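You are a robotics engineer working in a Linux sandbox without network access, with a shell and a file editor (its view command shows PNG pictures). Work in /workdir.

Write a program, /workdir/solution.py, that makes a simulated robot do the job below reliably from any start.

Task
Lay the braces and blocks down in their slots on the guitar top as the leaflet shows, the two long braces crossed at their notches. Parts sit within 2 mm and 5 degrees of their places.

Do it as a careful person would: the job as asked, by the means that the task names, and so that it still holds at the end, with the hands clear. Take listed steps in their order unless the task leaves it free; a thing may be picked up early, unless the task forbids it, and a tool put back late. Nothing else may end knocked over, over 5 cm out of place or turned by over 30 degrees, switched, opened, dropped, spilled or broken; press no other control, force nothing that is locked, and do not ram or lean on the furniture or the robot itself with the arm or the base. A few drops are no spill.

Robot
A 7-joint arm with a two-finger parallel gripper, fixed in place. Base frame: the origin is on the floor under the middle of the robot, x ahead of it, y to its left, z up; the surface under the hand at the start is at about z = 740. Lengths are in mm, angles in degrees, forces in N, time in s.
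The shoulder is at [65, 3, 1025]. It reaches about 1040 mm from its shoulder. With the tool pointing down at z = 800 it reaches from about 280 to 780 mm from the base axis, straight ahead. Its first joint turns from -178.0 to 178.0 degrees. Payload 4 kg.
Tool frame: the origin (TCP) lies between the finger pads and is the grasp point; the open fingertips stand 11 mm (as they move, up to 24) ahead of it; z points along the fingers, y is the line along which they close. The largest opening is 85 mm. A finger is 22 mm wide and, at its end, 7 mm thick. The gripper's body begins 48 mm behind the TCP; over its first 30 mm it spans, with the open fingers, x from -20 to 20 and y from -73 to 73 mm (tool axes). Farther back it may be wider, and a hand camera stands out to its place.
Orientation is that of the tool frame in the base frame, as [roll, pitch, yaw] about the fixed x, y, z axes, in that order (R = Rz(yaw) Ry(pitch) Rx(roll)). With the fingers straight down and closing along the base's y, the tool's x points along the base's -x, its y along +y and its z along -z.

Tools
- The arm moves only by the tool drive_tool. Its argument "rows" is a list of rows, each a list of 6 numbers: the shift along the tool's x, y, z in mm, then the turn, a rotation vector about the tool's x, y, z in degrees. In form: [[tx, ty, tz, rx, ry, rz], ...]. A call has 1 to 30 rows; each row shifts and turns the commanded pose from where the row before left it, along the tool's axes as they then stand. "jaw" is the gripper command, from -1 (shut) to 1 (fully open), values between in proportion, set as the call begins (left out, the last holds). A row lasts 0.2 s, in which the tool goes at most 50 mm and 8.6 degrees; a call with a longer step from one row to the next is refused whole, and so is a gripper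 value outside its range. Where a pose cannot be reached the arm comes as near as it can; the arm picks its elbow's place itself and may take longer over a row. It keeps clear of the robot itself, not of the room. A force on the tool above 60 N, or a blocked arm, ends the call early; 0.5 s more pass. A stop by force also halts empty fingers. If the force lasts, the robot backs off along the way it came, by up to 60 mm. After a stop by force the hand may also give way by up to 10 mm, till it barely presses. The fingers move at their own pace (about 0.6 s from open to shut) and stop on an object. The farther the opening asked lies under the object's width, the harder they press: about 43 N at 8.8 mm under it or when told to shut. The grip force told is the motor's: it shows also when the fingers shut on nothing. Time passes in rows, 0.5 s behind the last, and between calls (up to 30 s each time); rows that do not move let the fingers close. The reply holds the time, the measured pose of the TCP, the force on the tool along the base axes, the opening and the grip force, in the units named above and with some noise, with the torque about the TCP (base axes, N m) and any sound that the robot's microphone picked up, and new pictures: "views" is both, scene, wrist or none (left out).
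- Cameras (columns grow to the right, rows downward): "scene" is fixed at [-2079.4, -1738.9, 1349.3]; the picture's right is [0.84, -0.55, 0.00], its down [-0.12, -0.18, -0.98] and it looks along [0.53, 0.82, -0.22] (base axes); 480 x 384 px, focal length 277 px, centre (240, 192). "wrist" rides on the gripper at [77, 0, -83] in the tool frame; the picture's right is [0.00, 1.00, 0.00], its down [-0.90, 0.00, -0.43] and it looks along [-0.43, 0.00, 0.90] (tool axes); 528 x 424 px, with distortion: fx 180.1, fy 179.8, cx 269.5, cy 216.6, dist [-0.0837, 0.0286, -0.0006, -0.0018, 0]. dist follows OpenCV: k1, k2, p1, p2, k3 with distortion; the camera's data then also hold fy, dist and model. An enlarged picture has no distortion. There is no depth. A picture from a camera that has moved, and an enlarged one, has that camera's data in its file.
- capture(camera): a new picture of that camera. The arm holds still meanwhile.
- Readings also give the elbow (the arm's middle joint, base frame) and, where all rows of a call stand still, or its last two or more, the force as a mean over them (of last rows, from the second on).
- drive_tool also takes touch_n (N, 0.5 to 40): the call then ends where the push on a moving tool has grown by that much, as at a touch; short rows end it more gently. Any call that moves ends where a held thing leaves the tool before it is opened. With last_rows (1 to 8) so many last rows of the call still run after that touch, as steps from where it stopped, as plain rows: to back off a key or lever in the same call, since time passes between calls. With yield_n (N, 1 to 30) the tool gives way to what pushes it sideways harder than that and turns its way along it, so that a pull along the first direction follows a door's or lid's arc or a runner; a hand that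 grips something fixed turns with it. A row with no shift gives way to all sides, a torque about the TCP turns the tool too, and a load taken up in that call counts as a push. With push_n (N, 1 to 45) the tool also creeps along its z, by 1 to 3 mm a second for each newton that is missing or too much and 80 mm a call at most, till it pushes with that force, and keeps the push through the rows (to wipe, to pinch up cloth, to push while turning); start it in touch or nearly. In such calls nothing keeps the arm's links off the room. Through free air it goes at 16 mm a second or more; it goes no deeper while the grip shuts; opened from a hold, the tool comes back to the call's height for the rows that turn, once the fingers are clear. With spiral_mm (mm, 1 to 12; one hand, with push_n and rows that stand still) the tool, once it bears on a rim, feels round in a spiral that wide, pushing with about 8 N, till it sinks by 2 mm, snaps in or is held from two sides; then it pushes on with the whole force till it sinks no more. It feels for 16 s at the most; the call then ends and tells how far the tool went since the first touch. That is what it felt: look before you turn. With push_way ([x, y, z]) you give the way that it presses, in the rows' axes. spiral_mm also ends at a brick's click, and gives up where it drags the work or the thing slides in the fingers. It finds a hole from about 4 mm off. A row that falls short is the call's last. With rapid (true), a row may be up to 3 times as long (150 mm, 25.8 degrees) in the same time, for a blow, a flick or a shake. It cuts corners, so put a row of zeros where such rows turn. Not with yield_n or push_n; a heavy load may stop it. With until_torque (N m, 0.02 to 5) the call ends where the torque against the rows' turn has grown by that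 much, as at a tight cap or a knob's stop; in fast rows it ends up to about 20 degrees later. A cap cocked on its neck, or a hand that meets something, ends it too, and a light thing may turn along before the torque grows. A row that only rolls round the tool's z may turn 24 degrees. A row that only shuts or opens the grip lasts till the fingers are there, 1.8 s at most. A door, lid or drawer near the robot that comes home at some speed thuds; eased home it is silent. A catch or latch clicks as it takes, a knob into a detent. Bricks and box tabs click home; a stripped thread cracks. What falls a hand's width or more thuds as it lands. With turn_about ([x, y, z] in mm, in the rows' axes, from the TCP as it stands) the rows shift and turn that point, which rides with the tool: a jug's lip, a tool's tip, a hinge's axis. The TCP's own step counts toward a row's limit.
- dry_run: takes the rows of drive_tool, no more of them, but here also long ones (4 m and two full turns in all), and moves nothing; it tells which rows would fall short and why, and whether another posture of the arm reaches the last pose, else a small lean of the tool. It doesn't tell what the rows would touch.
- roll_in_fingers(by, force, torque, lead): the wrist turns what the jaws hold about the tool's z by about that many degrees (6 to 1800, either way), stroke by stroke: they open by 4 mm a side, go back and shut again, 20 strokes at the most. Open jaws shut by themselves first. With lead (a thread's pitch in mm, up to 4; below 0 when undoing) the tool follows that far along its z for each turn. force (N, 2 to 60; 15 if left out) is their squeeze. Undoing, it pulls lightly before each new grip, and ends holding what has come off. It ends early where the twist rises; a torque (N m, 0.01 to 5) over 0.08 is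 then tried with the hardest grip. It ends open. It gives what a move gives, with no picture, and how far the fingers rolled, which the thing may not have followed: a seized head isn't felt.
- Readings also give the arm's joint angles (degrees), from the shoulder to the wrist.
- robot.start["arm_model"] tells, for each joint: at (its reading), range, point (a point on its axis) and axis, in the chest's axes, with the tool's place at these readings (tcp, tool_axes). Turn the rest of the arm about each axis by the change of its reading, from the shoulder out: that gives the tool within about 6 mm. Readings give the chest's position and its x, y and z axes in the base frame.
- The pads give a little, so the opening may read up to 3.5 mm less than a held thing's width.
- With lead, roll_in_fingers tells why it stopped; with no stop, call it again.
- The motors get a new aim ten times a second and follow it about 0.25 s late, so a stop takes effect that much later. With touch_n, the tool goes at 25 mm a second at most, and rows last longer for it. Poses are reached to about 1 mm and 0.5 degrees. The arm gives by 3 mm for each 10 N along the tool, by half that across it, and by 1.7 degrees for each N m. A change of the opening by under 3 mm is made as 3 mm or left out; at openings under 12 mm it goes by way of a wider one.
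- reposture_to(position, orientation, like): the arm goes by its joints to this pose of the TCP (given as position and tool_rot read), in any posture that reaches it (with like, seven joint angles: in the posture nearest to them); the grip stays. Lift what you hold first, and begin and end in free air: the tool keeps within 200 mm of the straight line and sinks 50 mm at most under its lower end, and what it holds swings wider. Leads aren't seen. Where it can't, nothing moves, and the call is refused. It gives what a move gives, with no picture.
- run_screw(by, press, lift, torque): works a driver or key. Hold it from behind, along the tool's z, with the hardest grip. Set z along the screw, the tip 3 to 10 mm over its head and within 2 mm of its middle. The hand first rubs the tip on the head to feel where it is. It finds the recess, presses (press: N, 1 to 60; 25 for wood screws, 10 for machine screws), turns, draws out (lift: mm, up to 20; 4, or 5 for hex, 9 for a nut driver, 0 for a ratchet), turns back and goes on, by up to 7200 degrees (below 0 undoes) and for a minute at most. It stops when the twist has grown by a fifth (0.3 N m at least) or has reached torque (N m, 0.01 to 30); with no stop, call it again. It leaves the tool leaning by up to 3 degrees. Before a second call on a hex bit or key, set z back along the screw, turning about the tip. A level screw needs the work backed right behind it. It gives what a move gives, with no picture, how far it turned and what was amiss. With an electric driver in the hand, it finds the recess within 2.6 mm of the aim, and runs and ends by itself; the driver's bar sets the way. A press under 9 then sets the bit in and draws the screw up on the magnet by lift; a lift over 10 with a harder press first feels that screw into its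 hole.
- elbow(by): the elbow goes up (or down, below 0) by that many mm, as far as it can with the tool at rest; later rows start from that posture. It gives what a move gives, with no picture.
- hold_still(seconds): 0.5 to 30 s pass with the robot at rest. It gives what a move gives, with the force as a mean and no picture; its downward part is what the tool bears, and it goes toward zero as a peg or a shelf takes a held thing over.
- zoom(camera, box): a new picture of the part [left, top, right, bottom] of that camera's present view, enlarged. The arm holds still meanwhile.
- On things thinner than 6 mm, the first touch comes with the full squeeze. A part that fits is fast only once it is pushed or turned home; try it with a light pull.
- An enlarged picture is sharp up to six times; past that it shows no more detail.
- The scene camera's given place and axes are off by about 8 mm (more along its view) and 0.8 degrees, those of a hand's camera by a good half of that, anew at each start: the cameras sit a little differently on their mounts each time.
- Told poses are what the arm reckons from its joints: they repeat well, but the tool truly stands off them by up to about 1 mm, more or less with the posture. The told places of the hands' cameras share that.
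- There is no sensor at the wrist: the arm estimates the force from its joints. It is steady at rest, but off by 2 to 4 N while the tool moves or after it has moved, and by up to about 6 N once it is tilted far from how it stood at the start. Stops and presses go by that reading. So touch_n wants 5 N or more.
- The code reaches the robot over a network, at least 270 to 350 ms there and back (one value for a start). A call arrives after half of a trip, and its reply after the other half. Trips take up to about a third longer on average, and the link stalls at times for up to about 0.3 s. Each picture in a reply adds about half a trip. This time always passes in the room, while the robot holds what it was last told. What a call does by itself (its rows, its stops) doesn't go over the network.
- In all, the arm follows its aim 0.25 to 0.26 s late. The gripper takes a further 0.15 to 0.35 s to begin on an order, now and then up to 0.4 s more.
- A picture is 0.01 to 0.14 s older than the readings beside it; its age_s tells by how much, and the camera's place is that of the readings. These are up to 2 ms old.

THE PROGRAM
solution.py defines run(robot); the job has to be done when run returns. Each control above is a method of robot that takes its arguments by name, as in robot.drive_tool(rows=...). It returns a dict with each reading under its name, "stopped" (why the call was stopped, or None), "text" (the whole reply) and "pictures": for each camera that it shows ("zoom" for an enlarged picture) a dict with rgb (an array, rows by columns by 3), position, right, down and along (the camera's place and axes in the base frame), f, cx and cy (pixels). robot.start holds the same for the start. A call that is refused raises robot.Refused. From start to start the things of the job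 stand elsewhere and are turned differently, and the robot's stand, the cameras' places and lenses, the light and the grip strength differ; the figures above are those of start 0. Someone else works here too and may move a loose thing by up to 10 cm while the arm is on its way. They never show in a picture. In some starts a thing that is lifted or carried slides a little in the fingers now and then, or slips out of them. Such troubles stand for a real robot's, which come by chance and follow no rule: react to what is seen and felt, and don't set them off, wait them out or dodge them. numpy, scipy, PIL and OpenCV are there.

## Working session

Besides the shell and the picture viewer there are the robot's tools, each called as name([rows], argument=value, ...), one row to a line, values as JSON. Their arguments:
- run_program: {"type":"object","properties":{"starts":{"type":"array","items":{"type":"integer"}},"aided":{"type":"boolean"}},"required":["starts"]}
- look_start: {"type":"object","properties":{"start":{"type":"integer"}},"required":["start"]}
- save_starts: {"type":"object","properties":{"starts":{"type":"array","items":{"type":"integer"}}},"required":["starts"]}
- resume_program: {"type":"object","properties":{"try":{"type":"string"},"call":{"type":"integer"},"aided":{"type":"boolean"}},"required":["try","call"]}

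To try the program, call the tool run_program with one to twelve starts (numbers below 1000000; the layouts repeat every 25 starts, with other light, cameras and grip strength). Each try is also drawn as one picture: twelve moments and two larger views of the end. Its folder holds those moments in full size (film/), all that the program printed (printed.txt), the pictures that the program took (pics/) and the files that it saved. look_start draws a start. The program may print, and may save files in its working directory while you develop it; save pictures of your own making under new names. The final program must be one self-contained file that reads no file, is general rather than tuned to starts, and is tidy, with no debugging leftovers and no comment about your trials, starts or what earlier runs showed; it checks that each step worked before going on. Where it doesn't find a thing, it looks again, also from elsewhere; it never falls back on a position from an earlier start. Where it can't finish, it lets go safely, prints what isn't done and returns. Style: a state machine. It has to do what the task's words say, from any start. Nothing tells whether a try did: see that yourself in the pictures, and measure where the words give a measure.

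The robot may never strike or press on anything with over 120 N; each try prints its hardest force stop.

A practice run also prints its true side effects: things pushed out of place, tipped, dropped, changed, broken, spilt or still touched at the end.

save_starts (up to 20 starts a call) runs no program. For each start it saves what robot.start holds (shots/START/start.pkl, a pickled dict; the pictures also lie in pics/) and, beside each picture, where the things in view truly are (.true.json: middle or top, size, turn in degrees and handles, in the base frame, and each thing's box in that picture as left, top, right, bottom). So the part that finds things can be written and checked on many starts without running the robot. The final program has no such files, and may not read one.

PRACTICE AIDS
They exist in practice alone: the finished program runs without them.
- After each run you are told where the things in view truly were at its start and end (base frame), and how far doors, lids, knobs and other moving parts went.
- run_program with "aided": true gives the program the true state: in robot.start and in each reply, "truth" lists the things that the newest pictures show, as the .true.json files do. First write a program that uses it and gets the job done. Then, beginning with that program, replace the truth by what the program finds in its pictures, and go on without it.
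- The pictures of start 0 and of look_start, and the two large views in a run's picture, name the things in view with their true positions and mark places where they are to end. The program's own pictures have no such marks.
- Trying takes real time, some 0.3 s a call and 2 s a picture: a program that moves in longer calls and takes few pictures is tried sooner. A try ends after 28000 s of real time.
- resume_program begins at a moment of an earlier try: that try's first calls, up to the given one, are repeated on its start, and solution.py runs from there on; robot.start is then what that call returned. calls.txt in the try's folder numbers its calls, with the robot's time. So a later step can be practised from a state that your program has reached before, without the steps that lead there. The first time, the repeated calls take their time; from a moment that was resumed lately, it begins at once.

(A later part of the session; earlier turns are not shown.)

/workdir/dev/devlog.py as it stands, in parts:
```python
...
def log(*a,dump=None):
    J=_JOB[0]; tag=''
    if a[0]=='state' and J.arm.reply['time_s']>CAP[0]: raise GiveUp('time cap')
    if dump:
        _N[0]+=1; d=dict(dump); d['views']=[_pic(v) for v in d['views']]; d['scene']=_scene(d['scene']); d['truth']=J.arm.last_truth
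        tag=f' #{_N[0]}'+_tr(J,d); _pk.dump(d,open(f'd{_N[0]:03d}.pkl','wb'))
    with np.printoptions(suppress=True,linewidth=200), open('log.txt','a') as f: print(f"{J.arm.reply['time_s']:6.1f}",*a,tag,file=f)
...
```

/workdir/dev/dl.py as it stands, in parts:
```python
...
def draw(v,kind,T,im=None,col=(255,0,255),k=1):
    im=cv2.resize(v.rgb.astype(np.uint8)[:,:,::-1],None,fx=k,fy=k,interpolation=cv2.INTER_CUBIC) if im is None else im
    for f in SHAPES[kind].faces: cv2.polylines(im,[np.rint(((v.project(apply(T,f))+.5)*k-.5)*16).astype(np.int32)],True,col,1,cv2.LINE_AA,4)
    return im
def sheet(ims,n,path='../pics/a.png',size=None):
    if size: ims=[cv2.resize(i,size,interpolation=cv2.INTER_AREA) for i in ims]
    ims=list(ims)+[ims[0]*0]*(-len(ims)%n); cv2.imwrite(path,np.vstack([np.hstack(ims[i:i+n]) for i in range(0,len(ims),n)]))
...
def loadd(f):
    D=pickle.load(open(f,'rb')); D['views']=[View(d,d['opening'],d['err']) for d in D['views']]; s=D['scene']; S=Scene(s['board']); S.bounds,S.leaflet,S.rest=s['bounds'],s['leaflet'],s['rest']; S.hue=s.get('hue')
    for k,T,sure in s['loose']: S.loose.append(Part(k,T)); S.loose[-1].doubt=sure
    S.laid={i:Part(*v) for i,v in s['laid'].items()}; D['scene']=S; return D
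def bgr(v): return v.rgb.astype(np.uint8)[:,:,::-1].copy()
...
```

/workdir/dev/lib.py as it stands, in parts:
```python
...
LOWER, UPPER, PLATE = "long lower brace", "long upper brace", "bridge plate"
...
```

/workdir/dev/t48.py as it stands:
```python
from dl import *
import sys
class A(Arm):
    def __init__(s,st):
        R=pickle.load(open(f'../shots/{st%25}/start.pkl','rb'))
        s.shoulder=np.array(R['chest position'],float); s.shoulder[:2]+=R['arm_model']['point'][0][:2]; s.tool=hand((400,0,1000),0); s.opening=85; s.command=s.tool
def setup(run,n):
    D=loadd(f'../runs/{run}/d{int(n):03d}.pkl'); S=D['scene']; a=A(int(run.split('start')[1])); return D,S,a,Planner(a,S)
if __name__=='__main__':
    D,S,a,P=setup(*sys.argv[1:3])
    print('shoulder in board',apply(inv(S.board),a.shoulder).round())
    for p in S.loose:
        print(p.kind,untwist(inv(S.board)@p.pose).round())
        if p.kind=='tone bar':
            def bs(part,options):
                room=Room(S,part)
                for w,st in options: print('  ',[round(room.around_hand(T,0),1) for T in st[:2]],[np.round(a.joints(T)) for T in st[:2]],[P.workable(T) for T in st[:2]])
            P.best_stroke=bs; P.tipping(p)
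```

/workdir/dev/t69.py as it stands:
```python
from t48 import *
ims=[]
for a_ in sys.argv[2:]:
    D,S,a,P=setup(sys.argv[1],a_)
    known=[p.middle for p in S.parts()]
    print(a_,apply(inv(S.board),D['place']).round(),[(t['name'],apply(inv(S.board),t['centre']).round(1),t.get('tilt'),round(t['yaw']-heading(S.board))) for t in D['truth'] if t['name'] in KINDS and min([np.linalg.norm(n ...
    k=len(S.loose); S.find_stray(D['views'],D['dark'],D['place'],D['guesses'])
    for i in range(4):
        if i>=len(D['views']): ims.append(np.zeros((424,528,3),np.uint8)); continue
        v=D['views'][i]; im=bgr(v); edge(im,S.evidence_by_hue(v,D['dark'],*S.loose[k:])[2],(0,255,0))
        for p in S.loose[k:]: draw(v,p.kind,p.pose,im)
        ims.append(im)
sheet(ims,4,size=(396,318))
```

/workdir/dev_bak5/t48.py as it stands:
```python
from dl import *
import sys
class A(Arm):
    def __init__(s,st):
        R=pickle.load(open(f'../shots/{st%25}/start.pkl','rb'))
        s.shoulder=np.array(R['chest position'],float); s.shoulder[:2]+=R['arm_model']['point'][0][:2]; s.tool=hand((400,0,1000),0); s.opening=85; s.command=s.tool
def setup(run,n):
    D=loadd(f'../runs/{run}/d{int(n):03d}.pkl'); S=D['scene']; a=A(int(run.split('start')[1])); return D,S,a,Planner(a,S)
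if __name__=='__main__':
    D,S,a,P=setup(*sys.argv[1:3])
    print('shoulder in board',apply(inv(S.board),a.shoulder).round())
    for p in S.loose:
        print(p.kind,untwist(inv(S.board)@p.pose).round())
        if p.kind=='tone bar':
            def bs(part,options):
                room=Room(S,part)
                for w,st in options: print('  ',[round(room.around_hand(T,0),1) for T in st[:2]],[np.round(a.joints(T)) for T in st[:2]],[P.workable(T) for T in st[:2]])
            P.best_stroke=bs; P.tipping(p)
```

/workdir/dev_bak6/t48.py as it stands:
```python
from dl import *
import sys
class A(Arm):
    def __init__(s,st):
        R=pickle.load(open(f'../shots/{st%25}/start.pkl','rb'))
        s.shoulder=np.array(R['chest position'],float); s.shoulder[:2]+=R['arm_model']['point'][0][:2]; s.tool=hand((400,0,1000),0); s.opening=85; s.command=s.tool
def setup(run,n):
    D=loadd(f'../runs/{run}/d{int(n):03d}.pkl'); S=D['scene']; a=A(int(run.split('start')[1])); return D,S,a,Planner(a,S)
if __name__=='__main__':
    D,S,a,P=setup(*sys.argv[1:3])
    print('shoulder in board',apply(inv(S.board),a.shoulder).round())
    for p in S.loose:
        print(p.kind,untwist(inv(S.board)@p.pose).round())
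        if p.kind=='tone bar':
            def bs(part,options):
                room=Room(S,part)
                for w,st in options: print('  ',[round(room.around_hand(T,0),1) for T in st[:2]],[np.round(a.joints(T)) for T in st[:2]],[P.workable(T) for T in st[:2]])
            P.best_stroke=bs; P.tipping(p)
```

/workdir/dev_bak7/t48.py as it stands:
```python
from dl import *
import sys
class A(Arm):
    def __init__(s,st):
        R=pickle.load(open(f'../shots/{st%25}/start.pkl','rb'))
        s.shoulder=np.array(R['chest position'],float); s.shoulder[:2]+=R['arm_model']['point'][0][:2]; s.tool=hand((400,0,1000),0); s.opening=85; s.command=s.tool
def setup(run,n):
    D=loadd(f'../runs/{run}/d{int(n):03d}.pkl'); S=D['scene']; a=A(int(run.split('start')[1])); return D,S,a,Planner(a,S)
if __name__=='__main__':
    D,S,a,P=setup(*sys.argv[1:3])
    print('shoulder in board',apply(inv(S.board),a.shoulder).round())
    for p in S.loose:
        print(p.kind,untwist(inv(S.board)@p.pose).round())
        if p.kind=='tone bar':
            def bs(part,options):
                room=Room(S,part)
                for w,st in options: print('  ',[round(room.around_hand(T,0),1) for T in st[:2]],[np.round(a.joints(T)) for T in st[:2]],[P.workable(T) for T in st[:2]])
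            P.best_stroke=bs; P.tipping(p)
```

```bash
cd /workdir/dev; for s in 25 34; do awk '$1>158 && $1<228' ../runs/054_start$s/log.txt | grep -v "state choose\| at " | cut -c1-200; done; python3 t69.py 054_start25 13; cp ../pics/a.png ../pics/b.png; cat > t72.py <<'E'
from t48 import *
ims=[]
for run,n in (('054_start25',12),('054_start34',12),('054_start32',17)):
    D=loadd(f'../runs/{run}/d{n:03d}.pkl'); S=D['scene']; v=D['views'][0]; im=bgr(v)
    draw(v,PLATE,v.tool@D['held'],im); ims.append(im)
sheet(ims,3)
a=cv2.imread('../pics/a.png'); b=cv2.imread('../pics/b.png'); cv2.imwrite('../pics/a.png',np.vstack([a,b]))
E
python3 t72.py
```

```text
 158.5    reg [-0.   -0.47 -0.   -0.    0.   -0.02] 31 1.0 
 158.5    seen  #9
 158.5    check [ 0.56 -0.9   0.04] 0.98 wrong 1313 9550 slot 1 end -1.1 2 
 158.5 state select 
 158.5 SLOT 2 bridge plate cost 2.9 [34, 22, 0, 0] lay  [180.  -0.   0.] 
 158.5 state approach 
 162.9    look [-0.37 -0.09 -0.3 ] 0.99  #10
 169.9    down [0.51 0.39 0.57 0.1  0.   0.02] None 
 169.9 state grip 
 171.7    grip 21.8 24.8 [-0.3, -0.8, 0.6] 
 171.7    inhand [-0.85 -0.32 -0.19] 0.57 21.8  #11 truth [ 0.8 -0.3 -0. ] 1 tilt 0
 171.7 state carry 
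 176.0    inhand [-0.    0.05 -0.11] 0.64 21.8  #12 truth [ 0.2 -0.1  0.4] -0 tilt 1
 176.0    reg [ 0.15  0.15 -0.   -0.   -0.   -0.04] 144 0.94 
 176.0 state lower 
 180.5    touch [ 0.6  -1.16 -3.27  0.2  -0.1  -0.01] [-0.9, -1.3, 0.1] 
 180.5 state release 
 183.5 state press_home 
 189.1    touch [ 0.18  0.18 -2.12 -0.1   0.2   0.  ] [-0.4, -1.6, 1.3] 
 191.5    touch [ 0.18  0.18 -2.12 -0.1   0.2   0.  ] [-1.2, 0.1, 1.5] 
 202.0    touch [ 0.6  -0.24 -2.22 -0.1  -0.2  -0.  ] [0.2, -0.6, 1.3] 
 214.4    touch [ 0.1   0.67 -1.52  0.1   0.2  -0.  ] [0.3, -0.6, 0.7] 
 216.2 state examine 
 218.4    reg [ 0.26  0.05 -0.    0.   -0.    0.02] 270 0.72 
 221.3    reg [-0.17  0.34 -0.    0.    0.    0.13] 303 0.8 
 224.5    reg [-0.37 -0.45 -0.   -0.    0.    0.17] 353 0.89 
 227.2    reg [ 0.63 -0.14 -0.   -0.    0.   -0.03] 321 0.84 
 227.2    round [ 370. -341.  760.]  #13
 227.2    strays [('bridg', 15219, 0.96), ('bridg', 15219, 0.96), ('bridg', 15219, 0.96), ('bridg', 15219, 0.96), ('bridg', 15219, 0.96), ('bridg', 15219, 0.96), ('bridg', 13322, 0.86), ('bridg', 1332
 227.2 state clear_template 
 227.2    clear bridge plate [ -0. -55.  17.   1. -27. 178.] None 
 227.2 state make_room 
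 158.5    reg [-0.74 -0.05  0.    0.    0.    0.1 ] 30 1.0 
 158.5    seen  #9
 158.5    check [-0.92 -0.62 -0.36] 0.98 wrong 1226 9613 slot 1 end -1.1 2 
 158.5 state select 
 158.5 SLOT 2 bridge plate cost 2.9 [34, 22, 0, 0] lay  [180.  -0.   0.] 
 158.5 state approach 
 162.6    look [-0.68 -0.41 -0.99] 1.0  #10
 169.4    down [-0.49 -0.51  0.1   0.   -0.2   0.31] None 
 169.4 state grip 
 171.2    grip 22.0 25.6 [0.0, -0.2, 1.5] 
 171.2    inhand [-0.45  0.03 -0.05] 0.63 22.0  #11 truth [ 0.   0.4 -1.3] 1 tilt 0
 171.2 state carry 
 175.3    inhand [-0.02  0.08 -0.12] 0.67 22.0  #12 truth [-0.5  0.9 -1.3] -0 tilt 0
 175.3    reg [ 0.33  0.54 -0.   -0.   -0.   -0.07] 132 0.9 
 175.3 state lower 
 179.8    touch [ 0.46 -1.51 -3.04 -0.1  -0.   -0.11] [-0.3, 0.2, 0.6] 
 179.8 state release 
 182.6 state press_home 
 187.9    touch [ 0.07 -0.28 -2.26 -0.1  -0.2  -0.  ] [-0.7, 0.1, 0.6] 
 190.3    touch [ 0.   -0.21 -2.16  0.1   0.    0.1 ] [-1.0, -0.7, 2.4] 
 200.9    touch [ 0.   -0.07 -2.06  0.1   0.    0.1 ] [-0.2, -0.8, 1.0] 
 213.2    touch [ 0.92  0.57 -1.66  0.1   0.    0.1 ] [0.3, 0.2, 2.0] 
 215.0 state examine 
 217.0    reg [ 0.5   0.14 -0.    0.   -0.    0.07] 198 0.52 
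 219.9    reg [ 0.01 -0.1  -0.    0.    0.    0.06] 276 0.67 
 222.7    reg [-0.17 -0.27 -0.   -0.    0.    0.09] 384 0.91 
 225.6    reg [ 0.73  0.09 -0.   -0.   -0.   -0.05] 321 0.79 
 225.6    round [376. 407. 759.]  #13
 225.6    strays [('bridg', 16616, 0.97), ('bridg', 16616, 0.97), ('bridg', 16616, 0.97), ('bridg', 16616, 0.97), ('bridg', 16616, 0.97), ('bridg', 16616, 0.97), ('bridg', 13162, 0.85), ('bridg', 1316
 225.6 state clear_template 
 225.6    clear bridge plate [  0. -54.  17.   0. -24. 178.] None 
 225.6 state make_room 
13 [  1. -60.  20.] [('bridge plate', array([  0.4, -54.9,  19.2]), 13, 0)]
   strays [('bridg', 15219, 0.96), ('bridg', 15219, 0.96), ('bridg', 15219, 0.96), ('bridg', 15219, 0.96), ('bridg', 15219, 0.96), ('bridg', 15219, 0.96), ('bridg', 13322, 0.86), ('bridg', 13322, 0.86)]
```

View /workdir/pics/a.png

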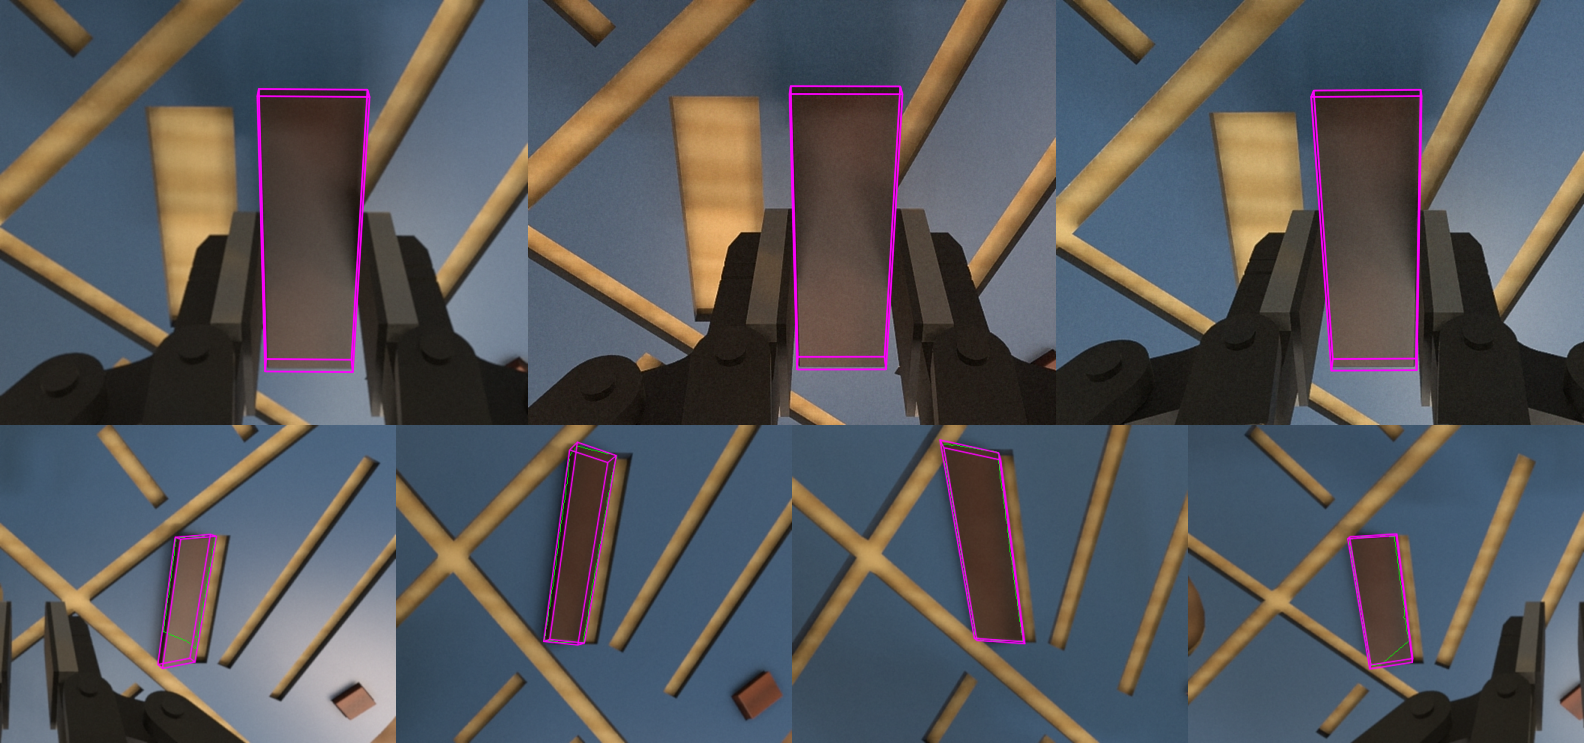

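```bash
cd /workdir/dev; cat > t73.py <<'E'
import glob,re,numpy as np,collections
R=collections.defaultdict(list)
for f in sorted(glob.glob('../runs/05[34]_start*/log.txt')):
    st=kind=None; first=False
    for l in open(f):
        w=l.split()
        if len(w)<2: continue
        if w[1]=='SLOT': kind=w[3]
        if w[1]=='state': st=w[2]; first=True
        if w[1] in('touch','sink','down') and first:
            first=False; v=[float(x) for x in l[l.find('[')+1:l.find(']')].split()]
            R[st,w[1],kind=='bridge'].append(v[:3])
            if st=='lower' and kind=='bridge': print(f[8:-8],v)
for k,v in R.items(): v=np.array(v); print(k,len(v),v.mean(0).round(2),v.std(0).round(2),np.abs(v).max(0))
E
python3 t73.py
```

```text
053_start1 [0.22, -0.81, -3.39, 0.3, -0.0, -0.2]
053_start11 [-0.33, -0.0, -2.45, -0.0, 0.2, -0.23]
053_start12 [-0.37, 0.55, -3.52, -0.3, -0.1, 0.16]
053_start16 [0.68, 0.43, -2.94, 0.3, 0.0, 0.23]
053_start17 [-0.68, -0.05, -3.27, 0.1, -0.0, -0.14]
053_start19 [0.14, -0.44, -2.7, -0.1, -0.0, -0.17]
053_start21 [0.44, 0.26, -2.3, 0.4, 0.1, 0.09]
053_start22 [0.91, 0.05, -3.05, 0.2, -0.2, 0.12]
053_start23 [0.75, -0.58, -3.03, -0.0, 0.1, -0.05]
053_start24 [-0.22, -0.54, -3.69, 0.3, -0.1, 0.23]
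054_start25 [0.6, -1.16, -3.27, 0.2, -0.1, -0.01]
054_start27 [0.26, 0.37, -2.57, -0.1, 0.3, -0.09]
054_start28 [-0.57, -0.88, -3.06, 0.0, -0.0, -0.53]
054_start29 [0.62, -0.09, -2.67, 0.2, 0.2, -0.02]
054_start30 [0.52, -0.56, -3.25, 0.0, 0.1, 0.08]
054_start31 [0.55, -0.12, -2.87, 0.3, 0.3, -0.28]
054_start32 [0.7, -0.06, -2.83, -0.0, 0.1, -0.12]
054_start33 [-0.1, -0.58, -3.0, 0.5, -0.0, 0.0]
054_start34 [0.46, -1.51, -3.04, -0.1, -0.0, -0.11]
054_start35 [0.46, -0.11, -2.63, -0.0, -0.0, -0.05]
054_start38 [0.7, -0.69, -3.33, -0.0, 0.3, -0.23]
054_start39 [0.1, -0.02, -2.62, -0.1, 0.0, 0.04]
('approach', 'down', False) 363 [-0.02 -0.01 -0.02] [0.39 0.39 0.41] [1.31 1.05 1.5 ]
('rest_on_rim', 'touch', False) 292 [ 0.3  -0.03  0.19] [0.49 0.6  0.74] [1.97 2.15 3.8 ]
('lower', 'sink', False) 293 [-0.15 -0.04 -1.88] [0.44 0.31 0.88] [1.31 0.94 4.  ]
('press_home', 'touch', False) 293 [ 0.2  -0.01 -0.09] [0.41 0.44 0.35] [1.4  1.38 3.29]
('approach', 'down', True) 26 [ 0.09 -0.08 -0.09] [0.32 0.41 0.31] [0.88 0.88 0.65]
('lower', 'touch', True) 22 [ 0.27 -0.3  -2.98] [0.45 0.51 0.35] [0.91 1.51 3.69]
('press_home', 'touch', True) 22 [ 0.28  0.07 -0.32] [0.42 0.35 0.63] [0.96 0.69 2.26]
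('set_down', 'touch', False) 49 [ 0.35 -0.06 -0.41] [0.56 0.62 2.18] [1.42 1.5  6.52]
('push', 'touch', False) 5 [ 0.17  0.08 -0.22] [0.26 0.36 0.19] [0.65 0.62 0.44]
('cross', 'sink', False) 20 [ -0.03  -0.17 -13.76] [0.36 0.4  0.29] [ 0.72  0.86 14.37]
('lower', 'touch', False) 3 [ 0.1   0.14 -3.61] [0.54 0.59 0.16] [0.71 0.97 3.8 ]
('set_down', 'touch', True) 2 [-0.08 -0.02 -0.28] [0.94 0.44 0.31] [1.02 0.47 0.6 ]
```

```bash
cd /workdir/dev; ls; wc -l p*.py; cp -r /workdir/dev /workdir/dev_bak8; cat p6_job.py
```

```text
b10.txt
b2.txt
b3.txt
b4.txt
b5.txt
b6.txt
b7.txt
b8.txt
b9.txt
base.py
devlog.py
dl.py
e1.py
e2.py
e3.py
e4.py
e5.py
e6.py
e7.py
e8.py
e9.py
ed.py
f.sh
g.sh
g17.npy
h.sh
hh.sh
hook_drop.py
hook_probe.py
hook_roll.py
hook_roll2.py
hook_tilt.py
lg.sh
lg2.sh
lib.py
mk.sh
odd.sh
p1_geo.py
p2_vis.py
p2b_fit.py
p3_arm.py
p4_scene.py
p5_plan.py
p6_job.py
res.py
rim.npy
side.txt
t1.py
t10.py
t11.py
t12.py
t13.py
t14.py
t15.py
t16.py
t17.py
t2.py
t20.py
t21.py
t23.py
t24.py
t25.py
t26.py
t27.py
t28.py
t29.py
t3.py
t30.py
t31.py
t32.py
t33.py
t34.py
t35.py
t36.py
t37.py
t38.py
t4.py
t40.py
t41.py
t42.py
t43.py
t44.py
t45.py
t46.py
t47.py
t48.py
t49.py
t5.py
t50.py
t51.py
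t52.py
t53.py
t54.py
t55.py
t56.py
t57.py
t58.py
t59.py
t6.py
t60.py
t61.py
t62.py
t63.py
t64.py
t65.py
t66.py
t67.py
t68.py
t69.py
t7.py
t70.py
t71.py
t72.py
t73.py
t8.py
t9.py
tab.py
v0.py
vars.txt
x_fine.py
x_roll.py
x_roll2.py
x_roll3.py
x_survey.py
   232 p1_geo.py
   251 p2_vis.py
    46 p2b_fit.py
   144 p3_arm.py
   412 p4_scene.py
   358 p5_plan.py
   719 p6_job.py
  2162 total


# ------------------------------------------------------------------ the job
# Stations over the board: x, y, the camera's side, lean and distance.
OVER_BOARD = [(-20, 0, 0, 22, 300), (0, 0, 100, 15, 260), (0, 90, 50, 0, 190),
              (0, -90, -50, 0, 190), (0, 0, -100, 15, 260)]
# Stations over the bench: x, y and lean.
OVER_BENCH = [(-70, -200, 3), (-70, -440, 3), (90, -440, 25), (90, -200, 25),
              (90, 200, 25), (90, 410, 25), (-70, 410, 3), (-70, 200, 3)]
# Ways to slide a part that does not drop into its slot: along, across, and its ends round.
SLIDES = [[], [(3, 0, 0), (-3, 0, 0)], [(3, 1.3, 0), (-3, 1.3, 0), (-3, -1.3, 0), (3, -1.3, 0)],
          [(0, 0, 3.5), (0, 0, -3.5), (0, 0, 0), (0, 3, 0), (0, -3, 0)],
          [(4.5, 2.2, 1.2), (-4.5, 2.2, -1.2), (-4.5, 0, 1.2), (4.5, 0, -1.2), (4.5, -2.2, 1.2), (-4.5, -2.2, -1.2)]]
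PRELOAD = 2.2


class GiveUp(Exception):
    """The job cannot be finished."""


def squared(held, shape, opening):
    """The pose in the tool frame once the pads have squared the part up, and its axis between them."""
    axis = int(np.argmax(np.abs(held[1, :3]) - np.abs(shape.size - opening - 0.3) / 6))
    normal, middle = held[:3, axis] * np.copysign(1, held[1, axis]), apply(held, (0, 0, shape.height / 2))
    pivot = middle - np.outer(held[:3, 0], held[:3, 0]) @ middle * (axis != 0)
    turn = np.cross(normal, (0, 1, 0))
    turn *= np.degrees(np.arccos(np.clip(normal[1], -1, 1))) / (np.linalg.norm(turn) + 1e-12)
    return pose(pivot * (1, 0, 1)) @ twist(np.r_[0, 0, 0, turn]) @ pose(-pivot) @ held, axis


class Job:
    """A state machine: each state is a method that returns the next state."""

    def __init__(self, robot):
        self.robot, self.arm = robot, Arm(robot)
        self.scene = self.planner = None
        self.slot = self.part = self.grasp = self.held = self.seat = self.stroke = None
        self.sightings, self.searches, self.tries = 0, 0, collections.Counter()
        self.bench_views, self.bad_places = [], []
        self.review_due, self.unchecked = False, []

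    def run(self):
        state = self.find_template
        while state is not None:
            try:
                log('state', state.__name__)
                state = state()
            except (Blocked, self.robot.Refused) as trouble:
                log('TROUBLE', trouble)
                state = self.recover
            except GiveUp as reason:
                self.give_up(reason)
                state = None

    def count(self, what, limit):
        self.tries[what] += 1
        if self.tries[what] > limit:
            raise GiveUp(what)
        return self.tries[what]

    # -------------------------------------------------------------- helpers
    def travel(self, goal, opening=None):
        points = None if self.held is None else apply(self.held, self.part.shape.points[::3])
        goals = self.planner.route(goal, None if self.held is None else self.part, points, opening)
        if goals is None:
            raise Blocked("no free way")
        self.arm.move(*goals, **({} if opening is None else {"jaw": jaw_for(opening)}))
        log('   at', np.round(self.arm.reply["joint angles"]).astype(int).tolist())

    def retreat(self, side=None):
        """Draw the hand up and in, clear of everything, and unwind the arm towards the template."""
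        arm = self.arm
        arm.command, bearing = arm.tool, arm.bearing(arm.tool, 0)
        lifts = [raised(arm.tool, by) for by in (8, 30, 60) if arm.tool[2, 3] < arm.shoulder[2]] or [arm.tool]
        way = arm.shoulder + apply(pose(yaw=bearing), (370, 0, 60)) - lifts[-1][:3, 3]
        steps = int(np.linalg.norm(way) / 35) + 1
        arm.drive(lifts + [shifted(lifts[-1], way * (i + 1) / steps) for i in range(steps)])
        if side is None:
            side = bearing if self.scene is None else arm.bearing(self.scene.board, 0)
        rest = hand(arm.shoulder + apply(pose(yaw=side), (400, 0, 45)), side, 15)
        try:
            arm.unwind(rest)
        except self.robot.Refused:
            arm.move(rest)

    def within_reach(self, T):
        """T, shifted to or from the shoulder as far as the arm needs."""
        outward = np.r_[(T[:3, 3] - self.arm.shoulder)[:2], 0]
        outward /= np.linalg.norm(outward)
        options = (shifted(T, outward * by) for by in sorted(range(-300, 301, 10), key=abs))
        return next((option for option in options if self.arm.reaches(option, 4)), T)

    def look_at(self, *solids, margin=12.0):
        """An enlarged picture of these solids."""
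        points = np.vstack(solids)
        return self.arm.look(np.vstack([points + step for step in corners((-margin, -margin, 0), (margin, margin, 1))]))

    def visit_sides(self, part, back=0.0):
        """Go to each side of the part in turn, for a slanting look from that far `back`."""
        frame, board = stance(part)[0], self.scene.board
        frame = pose(frame[:3, 3], heading(board) + wrap(heading(frame) - heading(board), 180))
        first = 1 if apply(inv(frame), board[:3, 3])[1] < 0 else -1
        for side in (first, -first):
            stations = (self.within_reach(aimed(apply(frame, (-back, aside * side, 0)), yaw, 15, 190 + back / 2))
                        for aside in (85, 50, 15, -40, -120) for yaw in (heading(frame), heading(board)))
            station = next((T for T in stations if self.planner.route(T, opening=85) is not None), None)
            if station is not None:
                self.travel(station, 85)
            yield side

    def next_slot(self):
        return next((slot for slot in range(len(SLOTS)) if slot not in self.scene.laid), None)

    def look_from(self, eyes, yaw, *solids, margin):
        """A list of one picture, set right by the slots' rims, from the first of these places that is free; or none."""
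        turned = hand((0, 0, 0), yaw, 8)
        for eye in eyes:
            station = self.within_reach(shifted(turned, eye - apply(turned, CAMERA_PLACE)))
            if self.planner.route(station, opening=12) is not None:
                self.travel(station, 12)
                view = self.look_at(*solids, margin=margin)
                view.displace(inv(self.drift(view)))
                return [view]
        return []

    def look_round(self, dark, place, guesses, least=0.7):
        """Look at a place from four sides, for a missing part that may lie there in any pose."""
        scene, views, slot = self.scene, [], self.next_slot()
        size = 25 + max(SHAPES[kind].length for kind in scene.missing() if SHAPES[kind].dark == dark) / 2
        for ahead, left in ((1, 1), (-1, 1), (-1, -1), (1, -1)):
            eyes = [place + scene.board[:3, :3] @ (x * ahead, y * left, 160 + size / 4)
                    for x in (80, 50, 20) for y in (90, 45, 0)]
            views += self.look_from(eyes, heading(scene.board), [place], margin=max(size, 60))
        kind, seat = SLOTS[slot][0], self.seat_of(slot)
        if np.linalg.norm(seat[:3, 3] - place) < size:
            tipped = [seat @ pose((0, 0, 3), roll=roll) for roll in (50, -50)]
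            guesses = guesses + [(LOWER if kind == UPPER else kind, T) for T in [seat] + tipped]
        log('   round', place.round(), dump=dict(views=views, scene=scene, dark=dark, place=place, guesses=guesses))
        if views:
            scene.find_stray(views, dark, place, guesses, least)

    def seat_of(self, slot):
        """The pose that the part is to have; the upper brace goes by the lower one's notch."""
        seat = slot_pose(self.scene.board, slot)
        if SLOTS[slot][0] == UPPER:
            miss = apply(self.scene.laid[slot - 1].pose, (NOTCH_AT, 0, 0)) - apply(seat, (NOTCH_AT, 0, 0))
            seat = shifted(seat, np.r_[np.clip(miss[:2], -0.7, 0.7), 0])
        return seat

    def drift(self, view):
        """How the board is displaced in this view, which is what the arm is off by here."""
        board, marks = register(view, self.scene.board, self.scene.covered(view),
                                (1.5, 1.5, FIXED, FIXED, FIXED, 0.15), (2.5, 1.5, 1))
        log('   reg', untwist(inv(self.scene.board) @ board).round(2), len(marks[0]), round(marks[3], 2))
        return board @ inv(self.scene.board) if len(marks[0]) > 15 else np.eye(4)

    def sight(self, tool, opening):
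        """Look at the loose part from over this pose.  Gives its displacement, None if it is gone."""
        scene, part = self.scene, self.part
        self.travel(raised(tool, ABOVE), opening)
        view = self.look_at(part.solid(), margin=20)
        if scene.on_board(part.solid()):
            bare, mask = scene.evidence_by_hue(view, part.shape.dark, part)[3], view.paint_part(part.kind, part.pose)
            T, truth = part.pose, float((mask & bare).sum() < 0.35 * mask.sum())
        else:
            T, _, truth = scene.judge([scene.evidence(view, part)], part.kind, part.pose)
        log('   look', untwist(inv(part.pose) @ T).round(2)[[0, 1, 5]], round(truth, 2), dump=dict(views=[view], scene=scene, kind=part.kind, pose=part.pose))
        if truth < 0.6 or np.linalg.norm(T[:3, 3] - part.pose[:3, 3]) > 6:
            scene.loose.remove(part)
            return None
        change, part.pose = T @ inv(part.pose), T
        return change

    def measure_held(self, view, reaches):
        """Find the part's place in the fingers."""
        part, scene = self.part, self.scene
        hidden = scene.covered(view, part, margin=1) | scene.wooden(view)
        part.pose, share = fit_part([(view, hidden)], part.kind, self.arm.tool @ self.held,
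                                    (3, 0.7, FIXED, FIXED, FIXED, 0.5), reaches)
        log('   inhand', untwist(inv(self.arm.tool @ self.held) @ part.pose).round(2)[[0, 1, 5]], round(share, 2), self.arm.opening, dump=dict(views=[view], held=self.held, kind=part.kind, scene=scene))
        self.held = inv(self.arm.tool) @ part.pose

    def hop(self, T, clear):
        """Lift the held part to `clear` over the pose T, and take it across to there."""
        arm, goal = self.arm, raised(T, clear) @ inv(self.held)
        self.steer(arm.path([raised(arm.tool, max(0.0, goal[2, 3] - arm.tool[2, 3])), goal], 20))

    def steer(self, poses):
        if self.arm.drive(poses) or self.has_dropped():
            raise Blocked(self.arm.reply["stopped"])

    def touch_down(self, T, clear, doubt=np.inf):
        """Take the held part to `clear` over the pose T and feel it down.  Gives its height over T."""
        self.hop(T, clear)
        return self.press(T @ inv(self.held), doubt)

    def sink(self, T, ledge):
        """Aim the held part a little under a ledge that high over T, and slide it about till it gets past."""
        arm, low, length = self.arm, raised(T, ledge - PRELOAD), self.part.shape.length
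        goal, rate = low @ inv(self.held), np.degrees(2 / max(length, 100))
        for legs in SLIDES:
            goals = [low @ pose((along, across, 0), rate * turn) @ inv(self.held) for along, across, turn in legs]
            self.steer(arm.path(goals + [goal], 1.0 if legs else 2.0, turn=rate) + [goal])
            log('   sink', round(ledge, 1), len(legs), untwist(inv(T @ inv(self.held)) @ arm.tool).round(2), arm.reply["force"])
            if arm.tool[2, 3] < goal[2, 3] + PRELOAD - 1:
                return True
        return False

    def press(self, goal, doubt=np.inf):
        """Feel down to a touch, and again more firmly if it is higher than `doubt`.  Gives the height over the goal."""
        arm = self.arm
        for force in (9, 22):
            touched = arm.feel(raised(goal, min(-22, self.scene.level + 10 - goal[2, 3])), force, 2)
            log('   touch', untwist(inv(goal) @ arm.tool).round(2), arm.reply["force"])
            if not touched or self.has_dropped():
                raise Blocked("nothing was felt")
            if arm.tool[2, 3] - goal[2, 3] < doubt:
                break
        return arm.tool[2, 3] - goal[2, 3]

    def pressing_pose(self, yaw):
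        """The shut hand's pose on the middle of the part, once that is home."""
        top = self.scene.level + SLOT_FLOOR + self.part.shape.height
        return hand((*self.seat[:2, 3], top + tip_length(0)), yaw)

    def has_dropped(self):
        return self.held is not None and self.arm.opening < max(self.grasp.width - 3.5, 1.0)

    def let_go(self, opening, lift=ABOVE):
        arm = self.arm
        arm.set_jaws(min(opening, 85), 3)
        self.held = None
        arm.move(raised(arm.tool, 8), raised(arm.tool, lift))

    def seen_in_slot(self, slot, views):
        """Whether the views show the laid part in its slot, both ends down; its pose is brought up to date."""
        scene, part = self.scene, self.scene.laid[slot]
        seat = max(seatings(part.kind, slot_pose(scene.board, slot)), key=lambda T: T[:3, 0] @ part.pose[:3, 0])
        sights = [(view, scene.covered(view, part, margin=1) | scene.wooden(view, slot)) for view in views]
        T, share = fit_part(sights, part.kind, seat, (2, 2, 2, 4, 300 / part.shape.length, 2), (3.5, 2.5, 1.5, 1),
                            SLOT_DEPTH + 0.2)
        wrong = allowed = 0
        for view, hidden in sights:
            mask = cv2.erode(view.paint_part(part.kind, T).astype(np.uint8), np.ones((3, 3), np.uint8)) > 0
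            telling = mask & ~hidden & (part.shape.dark | ~scene.wooden(view))
            wrong += (telling & ((view.blueness > 0.02) | (part.shape.dark & (view.hue < scene.hue)))).sum()
            allowed += 0.4 * telling.sum() + 0.03 * mask.sum()
        along, across, up, _, pitch, turn = untwist(inv(seat) @ T)
        higher_end = up + abs(np.radians(pitch)) * part.shape.length / 2
        log('   check', np.round([along, across, turn], 2), round(share, 2), 'wrong', wrong, int(allowed), 'slot', slot, 'end', round(higher_end, 1), len(views))
        good = share > 0.6 and wrong <= allowed and higher_end < 2.3 and (np.abs([along, across, turn]) < (2.5, 1.7, 4)).all()
< truncated lines 385-556 >
...ed.append(self.grasp.tool)
        change = self.sight(self.grasp.tool, self.grasp.opening)
        if change is None:
            self.planner.failed.pop()
            return self.choose
        tool = change @ self.grasp.tool
        arm.move(raised(tool, ABOVE - 12))
        if arm.descend(tool, (7, 4, 0)):
            arm.feel(tool, 7, 3)
        log('   down', untwist(inv(tool) @ arm.tool).round(2), arm.reply["stopped"])
        if arm.tool[2, 3] < tool[2, 3] + 1.5:
            off_its_rest = self.part.kind == PLATE and not self.scene.rested(PLATE, self.part.pose)
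            return self.feel_ground if off_its_rest or self.scene.on_board(self.part.middle) else self.grip
        points = apply(inv(arm.tool) @ self.part.pose, self.part.shape.points)
        deep_enough = points[np.abs(points[:, 0]) < FINGER_HALF, 2].min(initial=99) < tip_length(self.grasp.width) - 4
        arm.move(raised(arm.tool, 0.8 if deep_enough else ABOVE))
        self.part.doubt = None if deep_enough else "stance"
        return self.grip if deep_enough else self.choose

    def feel_ground(self):
        """Feel what a thin or stray part lies on, so that the fingertips close just over that."""
        arm, grasp = self.arm, self.grasp
        if arm.feel(raised(arm.tool, -3), 7, 1):
            growth = tip_length(grasp.width) - tip_length(grasp.opening)
            arm.move(raised(arm.tool, growth + (0.6 if grasp.purpose == LAY else 0.0)))
        return self.grip

    def grip(self):
        arm, part, grasp = self.arm, self.part, self.grasp
        arm.set_jaws(0, 3)
        log('   grip', arm.opening, arm.reply["gripper_force"], arm.reply["force"])
        held, axis = squared(inv(arm.tool) @ part.pose, part.shape, arm.opening)
        width = part.shape.size[axis] if grasp.purpose == MOVE else grasp.width
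        if not max(width - 3.5, 1.0) < arm.opening < min(width + (6 if grasp.purpose == MOVE else 2), grasp.opening - 2):
            self.let_go(grasp.opening)
            part.doubt = "stance"
            return self.choose
        self.planner.failed.clear()
        self.grasp, self.held, self.sightings = grasp._replace(width=width), held, 0
        if grasp.purpose != LAY:
            return self.set_down
        self.held = held @ pose(yaw=90 * (axis == 0))
        self.measure_held(self.look_at(part.solid()), (2, 1.5, 1))
        return self.carry

    # -------------------------------------------------------------- states: laying it
    def carry(self):
        """Bring the part beside its slot, and see both in one picture."""
        arm, part = self.arm, self.part
        laying = self.planner.laying(part, self.held, self.seat_of(self.slot), self.grasp.width)
        self.sightings += 1
        if laying is None or self.sightings > 3:
            return self.set_down
        seat = laying[1]
        self.travel(self.planner.hover(part, self.held, seat))
        part.pose = arm.tool @ self.held
        view = self.look_at(part.solid(), apply(seat, part.shape.corners))
        self.measure_held(view, (5, 3, 1.5, 1))
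        self.seat = self.drift(view) @ seat
        return {PLATE: self.lower, UPPER: self.cross}.get(part.kind, self.rest_on_rim)

    def rest_on_rim(self):
        """Rest the part on the mat by its slot, which levels it and tells how low it hangs."""
        arm, part = self.arm, self.part
        rest = self.planner.on_rim(part, self.held, self.seat, self.grasp.width)
        arm.move(raised(rest, HOVER - 6) @ inv(self.held))
        height = self.touch_down(rest, 7, 1.2)
        self.held = inv(arm.tool) @ raised(arm.tool @ self.held, -height)
        return self.lower if abs(height) < 1.2 else self.lift_off

    def cross(self):
        """Lower the upper brace into the lower one's notch, turned a little for more play."""
        height = self.part.shape.height
        turned = self.seat @ pose((NOTCH_AT, 0, 0), -3) @ pose((-NOTCH_AT, 0, 0))
        self.arm.move(raised(turned, HOVER - 6) @ inv(self.held))
        self.arm.move(raised(turned, height + 3) @ inv(self.held))
        return self.lower if self.sink(turned, height) and self.sink(turned, height / 2) else self.lift_off

    def lower(self):
        """Work the part into its slot: past the rim, then with both ends, as far as the fingers let it."""
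        fingertips = apply(inv(self.held), hand_points(round(self.grasp.width)))[:, 2].min()
        lowest = max(0.0, SLOT_DEPTH - fingertips)
        if lowest > 1.2:
            self.touch_down(self.seat, SLOT_DEPTH + 1.5)
            return self.release
        for _ in range(3 if self.part.kind == UPPER else 1):
            self.hop(self.seat, SLOT_DEPTH + 1.5)
            if self.sink(self.seat, SLOT_DEPTH) and self.sink(self.seat, lowest + SLOT_DEPTH / 2):
                return self.release
        return self.lift_off

    def lift_off(self):
        """Lift the part straight off the template, to measure it again.  A crossed brace may come along."""
        self.arm.move(raised(self.arm.tool, HOVER))
        if self.part.kind != UPPER:
            return self.carry
        self.unchecked.append(self.slot - 1)
        return self.set_down

    def release(self):
        self.part.pose = self.arm.tool @ self.held
        self.let_go(self.grasp.width + RELEASE, 15 + self.part.shape.height / 2)
        return self.press_home

    def press_home(self):
        """Press on the part with the shut fingers, whose height tells whether it is home."""
        arm, part = self.arm, self.part
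        goal = self.pressing_pose(hand_angles(arm.tool)[0])
        arm.move(raised(goal, 10))
        arm.set_jaws(0, 3)
        height = self.press(goal, 0.9)
        across = 1.0 if part.shape.width > part.shape.height else 0.6
        for sweep in (4.0, 7.0):
            if 0.9 < height < SLOT_DEPTH + 1.5:
                legs = [(0, 0), (1, 0), (-1, 0), (0, 0), (0, across), (0, -across), (0, 0)]
                arm.drive(arm.path([goal @ pose((sweep * x, sweep * y, 5 - height)) for x, y in legs]
                                   + [raised(goal, height + 3)], 3))
                height = self.press(goal)
        arm.move(raised(arm.tool, 8), raised(goal, ABOVE), jaw=jaw_for(part.shape.width + RELEASE))
        if not -1.8 < height <= 0.9:
            part.doubt = "stance"
            return self.choose
        self.scene.loose.remove(part)
        self.scene.laid[self.slot] = part
        self.unchecked.append(self.slot)
        self.review_due |= self.next_slot() is None
        return self.check

    def check(self):
        """See from both sides that a part has stayed in its slot.  After three doubts, the touch alone counts."""
        scene, slot = self.scene, self.unchecked.pop()
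        part, yaw, views = scene.laid[slot], hand_angles(self.arm.tool)[0], []
        for side in (1, -1):
            eyes = [apply(part.pose, (0, side * aside, 165 + part.shape.length / 4)) for aside in (85, 60, 30)]
            views += self.look_from(eyes, yaw, part.solid(), margin=25)
        log('   seen', dump=dict(views=views, scene=self.scene, slot=slot))
        if not self.seen_in_slot(slot, views) and self.tries["doubts", slot] < 3:
            self.tries["doubts", slot] += 1
            scene.loose.append(scene.laid.pop(slot))
            part.doubt = "stance"
        return self.choose

    def review(self):
        """Look over the whole template with the hand clear of it."""
        views = self.board_views(board_stations(self.scene.board)[::-1])
        self.unchecked = [slot for slot in self.scene.laid if not self.seen_in_slot(slot, views)]
        self.review_due = False
        return self.choose

    def finish(self):
        self.arm.move(raised(self.arm.tool, 30))
        print("All braces and blocks lie in their slots.")

    # -------------------------------------------------------------- states: getting a part within reach
    def clear_template(self):
        """Press home a stray part that has come to lie in the slot; take any other off the template."""
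        part, kind, seat = self.part, SLOTS[self.slot][0], self.seat_of(self.slot)
        self.review_due, self.grasp = True, self.planner.grasp(part, MOVE)[1]
        log('   clear', part.kind, untwist(inv(self.scene.board) @ part.pose).round(), self.grasp and np.round(self.grasp[1:-1]))
        misses = np.abs([untwist(inv(T) @ part.pose) for T in seatings(part.kind, seat) + [seat @ pose(yaw=180)]])
        if (part.shape.size == SHAPES[kind].size).all() and (misses < (3.5, 3.5, 4, 20, 8, 6)).all(1).any():
            self.tries["found in", self.slot] += 1
            if self.tries["found in", self.slot] <= (4 if self.grasp is None else 1):
                self.seat, part.kind, part.pose, part.doubt = seat, kind, seat, None
                yaw = heading(self.scene.board) + wrap(heading(seat) - heading(self.scene.board), 180)
                self.travel(raised(self.pressing_pose(yaw), HOVER), part.shape.width + RELEASE)
                return self.press_home
        return self.make_room if self.grasp is None else self.approach

    def set_down(self):
        """Put the part down in the open, to take it anew."""
        arm, part = self.arm, self.part
        unsure = self.grasp.purpose == TURN or self.scene.on_board(part.solid()) or not part.level
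        place = self.planner.free_place(part, self.held, self.grasp, self.bad_places)
        if place is None:
            raise GiveUp(f"there is no room to set the {part.kind} down")
        self.travel(raised(place, 25))
        if self.press(place, 5.5) > 5.5:
            self.count("the bench is not clear", 4)
            self.bad_places.append(place[:3, 3])
            return self.set_down
        part.pose = arm.tool @ self.held
        part.pose = laid_flat(part, self.scene.level)
        if unsure or part.pose[2, 2] < 0.5:
            part.doubt = "stance"
        arm.move(raised(arm.tool, 1.2))
        self.let_go(arm.opening + RELEASE + 2)
        if self.grasp.purpose == TURN:
            self.retreat()
        return self.choose

    def stand_up(self):
        """Turn a fallen part over in the hand or by a push, or first make or find room for that."""
        part = self.part
        if self.scene.lies_flat(part):
            self.grasp = self.planner.grasp(part, TURN)[1]
            if self.grasp is not None:
                return self.approach
            self.stroke = self.planner.tipping(part)
            if self.stroke is not None:
                return self.push
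            places = self.planner.rolling_places(part) if needs_rolling(part) else []
            if places and places[0][1]:
                zone, (self.part, *_) = places[0]
                self.planner.kept_free.append(zone)
        self.grasp = self.planner.grasp(self.part, MOVE)[1]
        return self.make_room if self.grasp is None else self.approach

    def make_room(self):
        """Drag a part that cannot be gripped into the open, or else get a neighbour out of the way."""
        part = self.part
        frame, axes = stance(part)
        self.planner.kept_free.append(frame @ np.diag([*part.shape.size[axes[:2]] / 2 + 60, 1000, 1]))

        def gap(other):
            return np.linalg.norm(apply(other.pose, other.shape.points[::4])[:, None]
                                  - apply(part.pose, part.shape.points[::4]), axis=2).min()

        for self.part in sorted((other for other in self.scene.loose if gap(other) < 40), key=gap):
            self.grasp = None if self.part is part else self.planner.grasp(self.part, MOVE)[1]
            if self.grasp is not None:
                return self.approach
            self.stroke = self.planner.drag(self.part)
            if self.stroke is not None and self.tries["drags", self.slot, self.part.kind] < 4:
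                self.tries["drags", self.slot, self.part.kind] += 1
                return self.push
        self.part, self.grasp = part, self.planner.grasp(part, MOVE, daring=True)[1]
        if self.grasp is None:
            raise GiveUp(f"the {part.kind} cannot be reached")
        return self.approach

    def push(self):
        """Make the planned stroke with the shut fingers, its height taken from a touch at its start."""
        arm = self.arm
        self.count(f"the {SLOTS[self.slot][0]} would not go into slot {self.slot + 1}", 24)
        change = self.sight(self.stroke.start, 60)
        if change is None:
            return self.choose
        start, end = change @ self.stroke.start, change @ self.stroke.end
        arm.move(raised(start, 45), jaw=-1)
        arm.set_jaws(0, 3)
        arm.move(raised(start, 25))
        height = self.press(start, 2.5)
        if height < 2.5:
            end = raised(end, height)
            arm.move(raised(start, end[2, 3] - start[2, 3]))
            if not arm.feel(end, 30, 3):
                log('   pushed', untwist(inv(end) @ arm.tool).round(2), arm.reply["force"])
                arm.drive([shifted(end, step) for step in self.stroke.arc], touch_n=30)
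            log('   arc', arm.reply["force"], arm.reply["stopped"])
            self.part.pose = change @ self.stroke.result
        self.planner.failed.clear()
        arm.move(raised(arm.tool, 8), raised(arm.tool, ABOVE))
        return self.examine

    # -------------------------------------------------------------- states: trouble
    def recover(self):
        """Get clear after a move that went wrong, and see whether the part is still held."""
        arm = self.arm
        log('   opening', arm.opening, arm.tool[:3, 3].round())
        if self.has_dropped():
            self.scene.loose.remove(self.part)
            self.held = None
        else:
            self.count("the arm was blocked again and again", 12)
        if self.scene is None:
            return self.find_template
        self.retreat()
        return self.choose if self.held is None else self.set_down

    def give_up(self, reason):
        """Put down what is held, draw the hand clear and tell what is left to do."""
        arm = self.arm
        for step in (self.set_down, self.lower_and_open):
            with contextlib.suppress(Blocked, GiveUp, self.robot.Refused):
                if self.held is not None:
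                    step()
        with contextlib.suppress(Blocked, self.robot.Refused):
            self.retreat()
        laid = {} if self.scene is None else self.scene.laid
        print(f"Not finished: {reason}. Not laid:",
              ", ".join(kind for slot, (kind, *_) in enumerate(SLOTS) if slot not in laid))

    def lower_and_open(self):
        arm = self.arm
        arm.command = arm.tool
        arm.feel(raised(arm.tool, self.scene.level - arm.tool[2, 3]), 9, 5)
        self.let_go(arm.opening + 20)


def board_stations(board):
    return [aimed(apply(board, (x, y, MAT_TOP)), heading(board) + yaw, lean, distance)
            for x, y, yaw, lean, distance in OVER_BOARD]


def run(robot):
    Job(robot).run()
```

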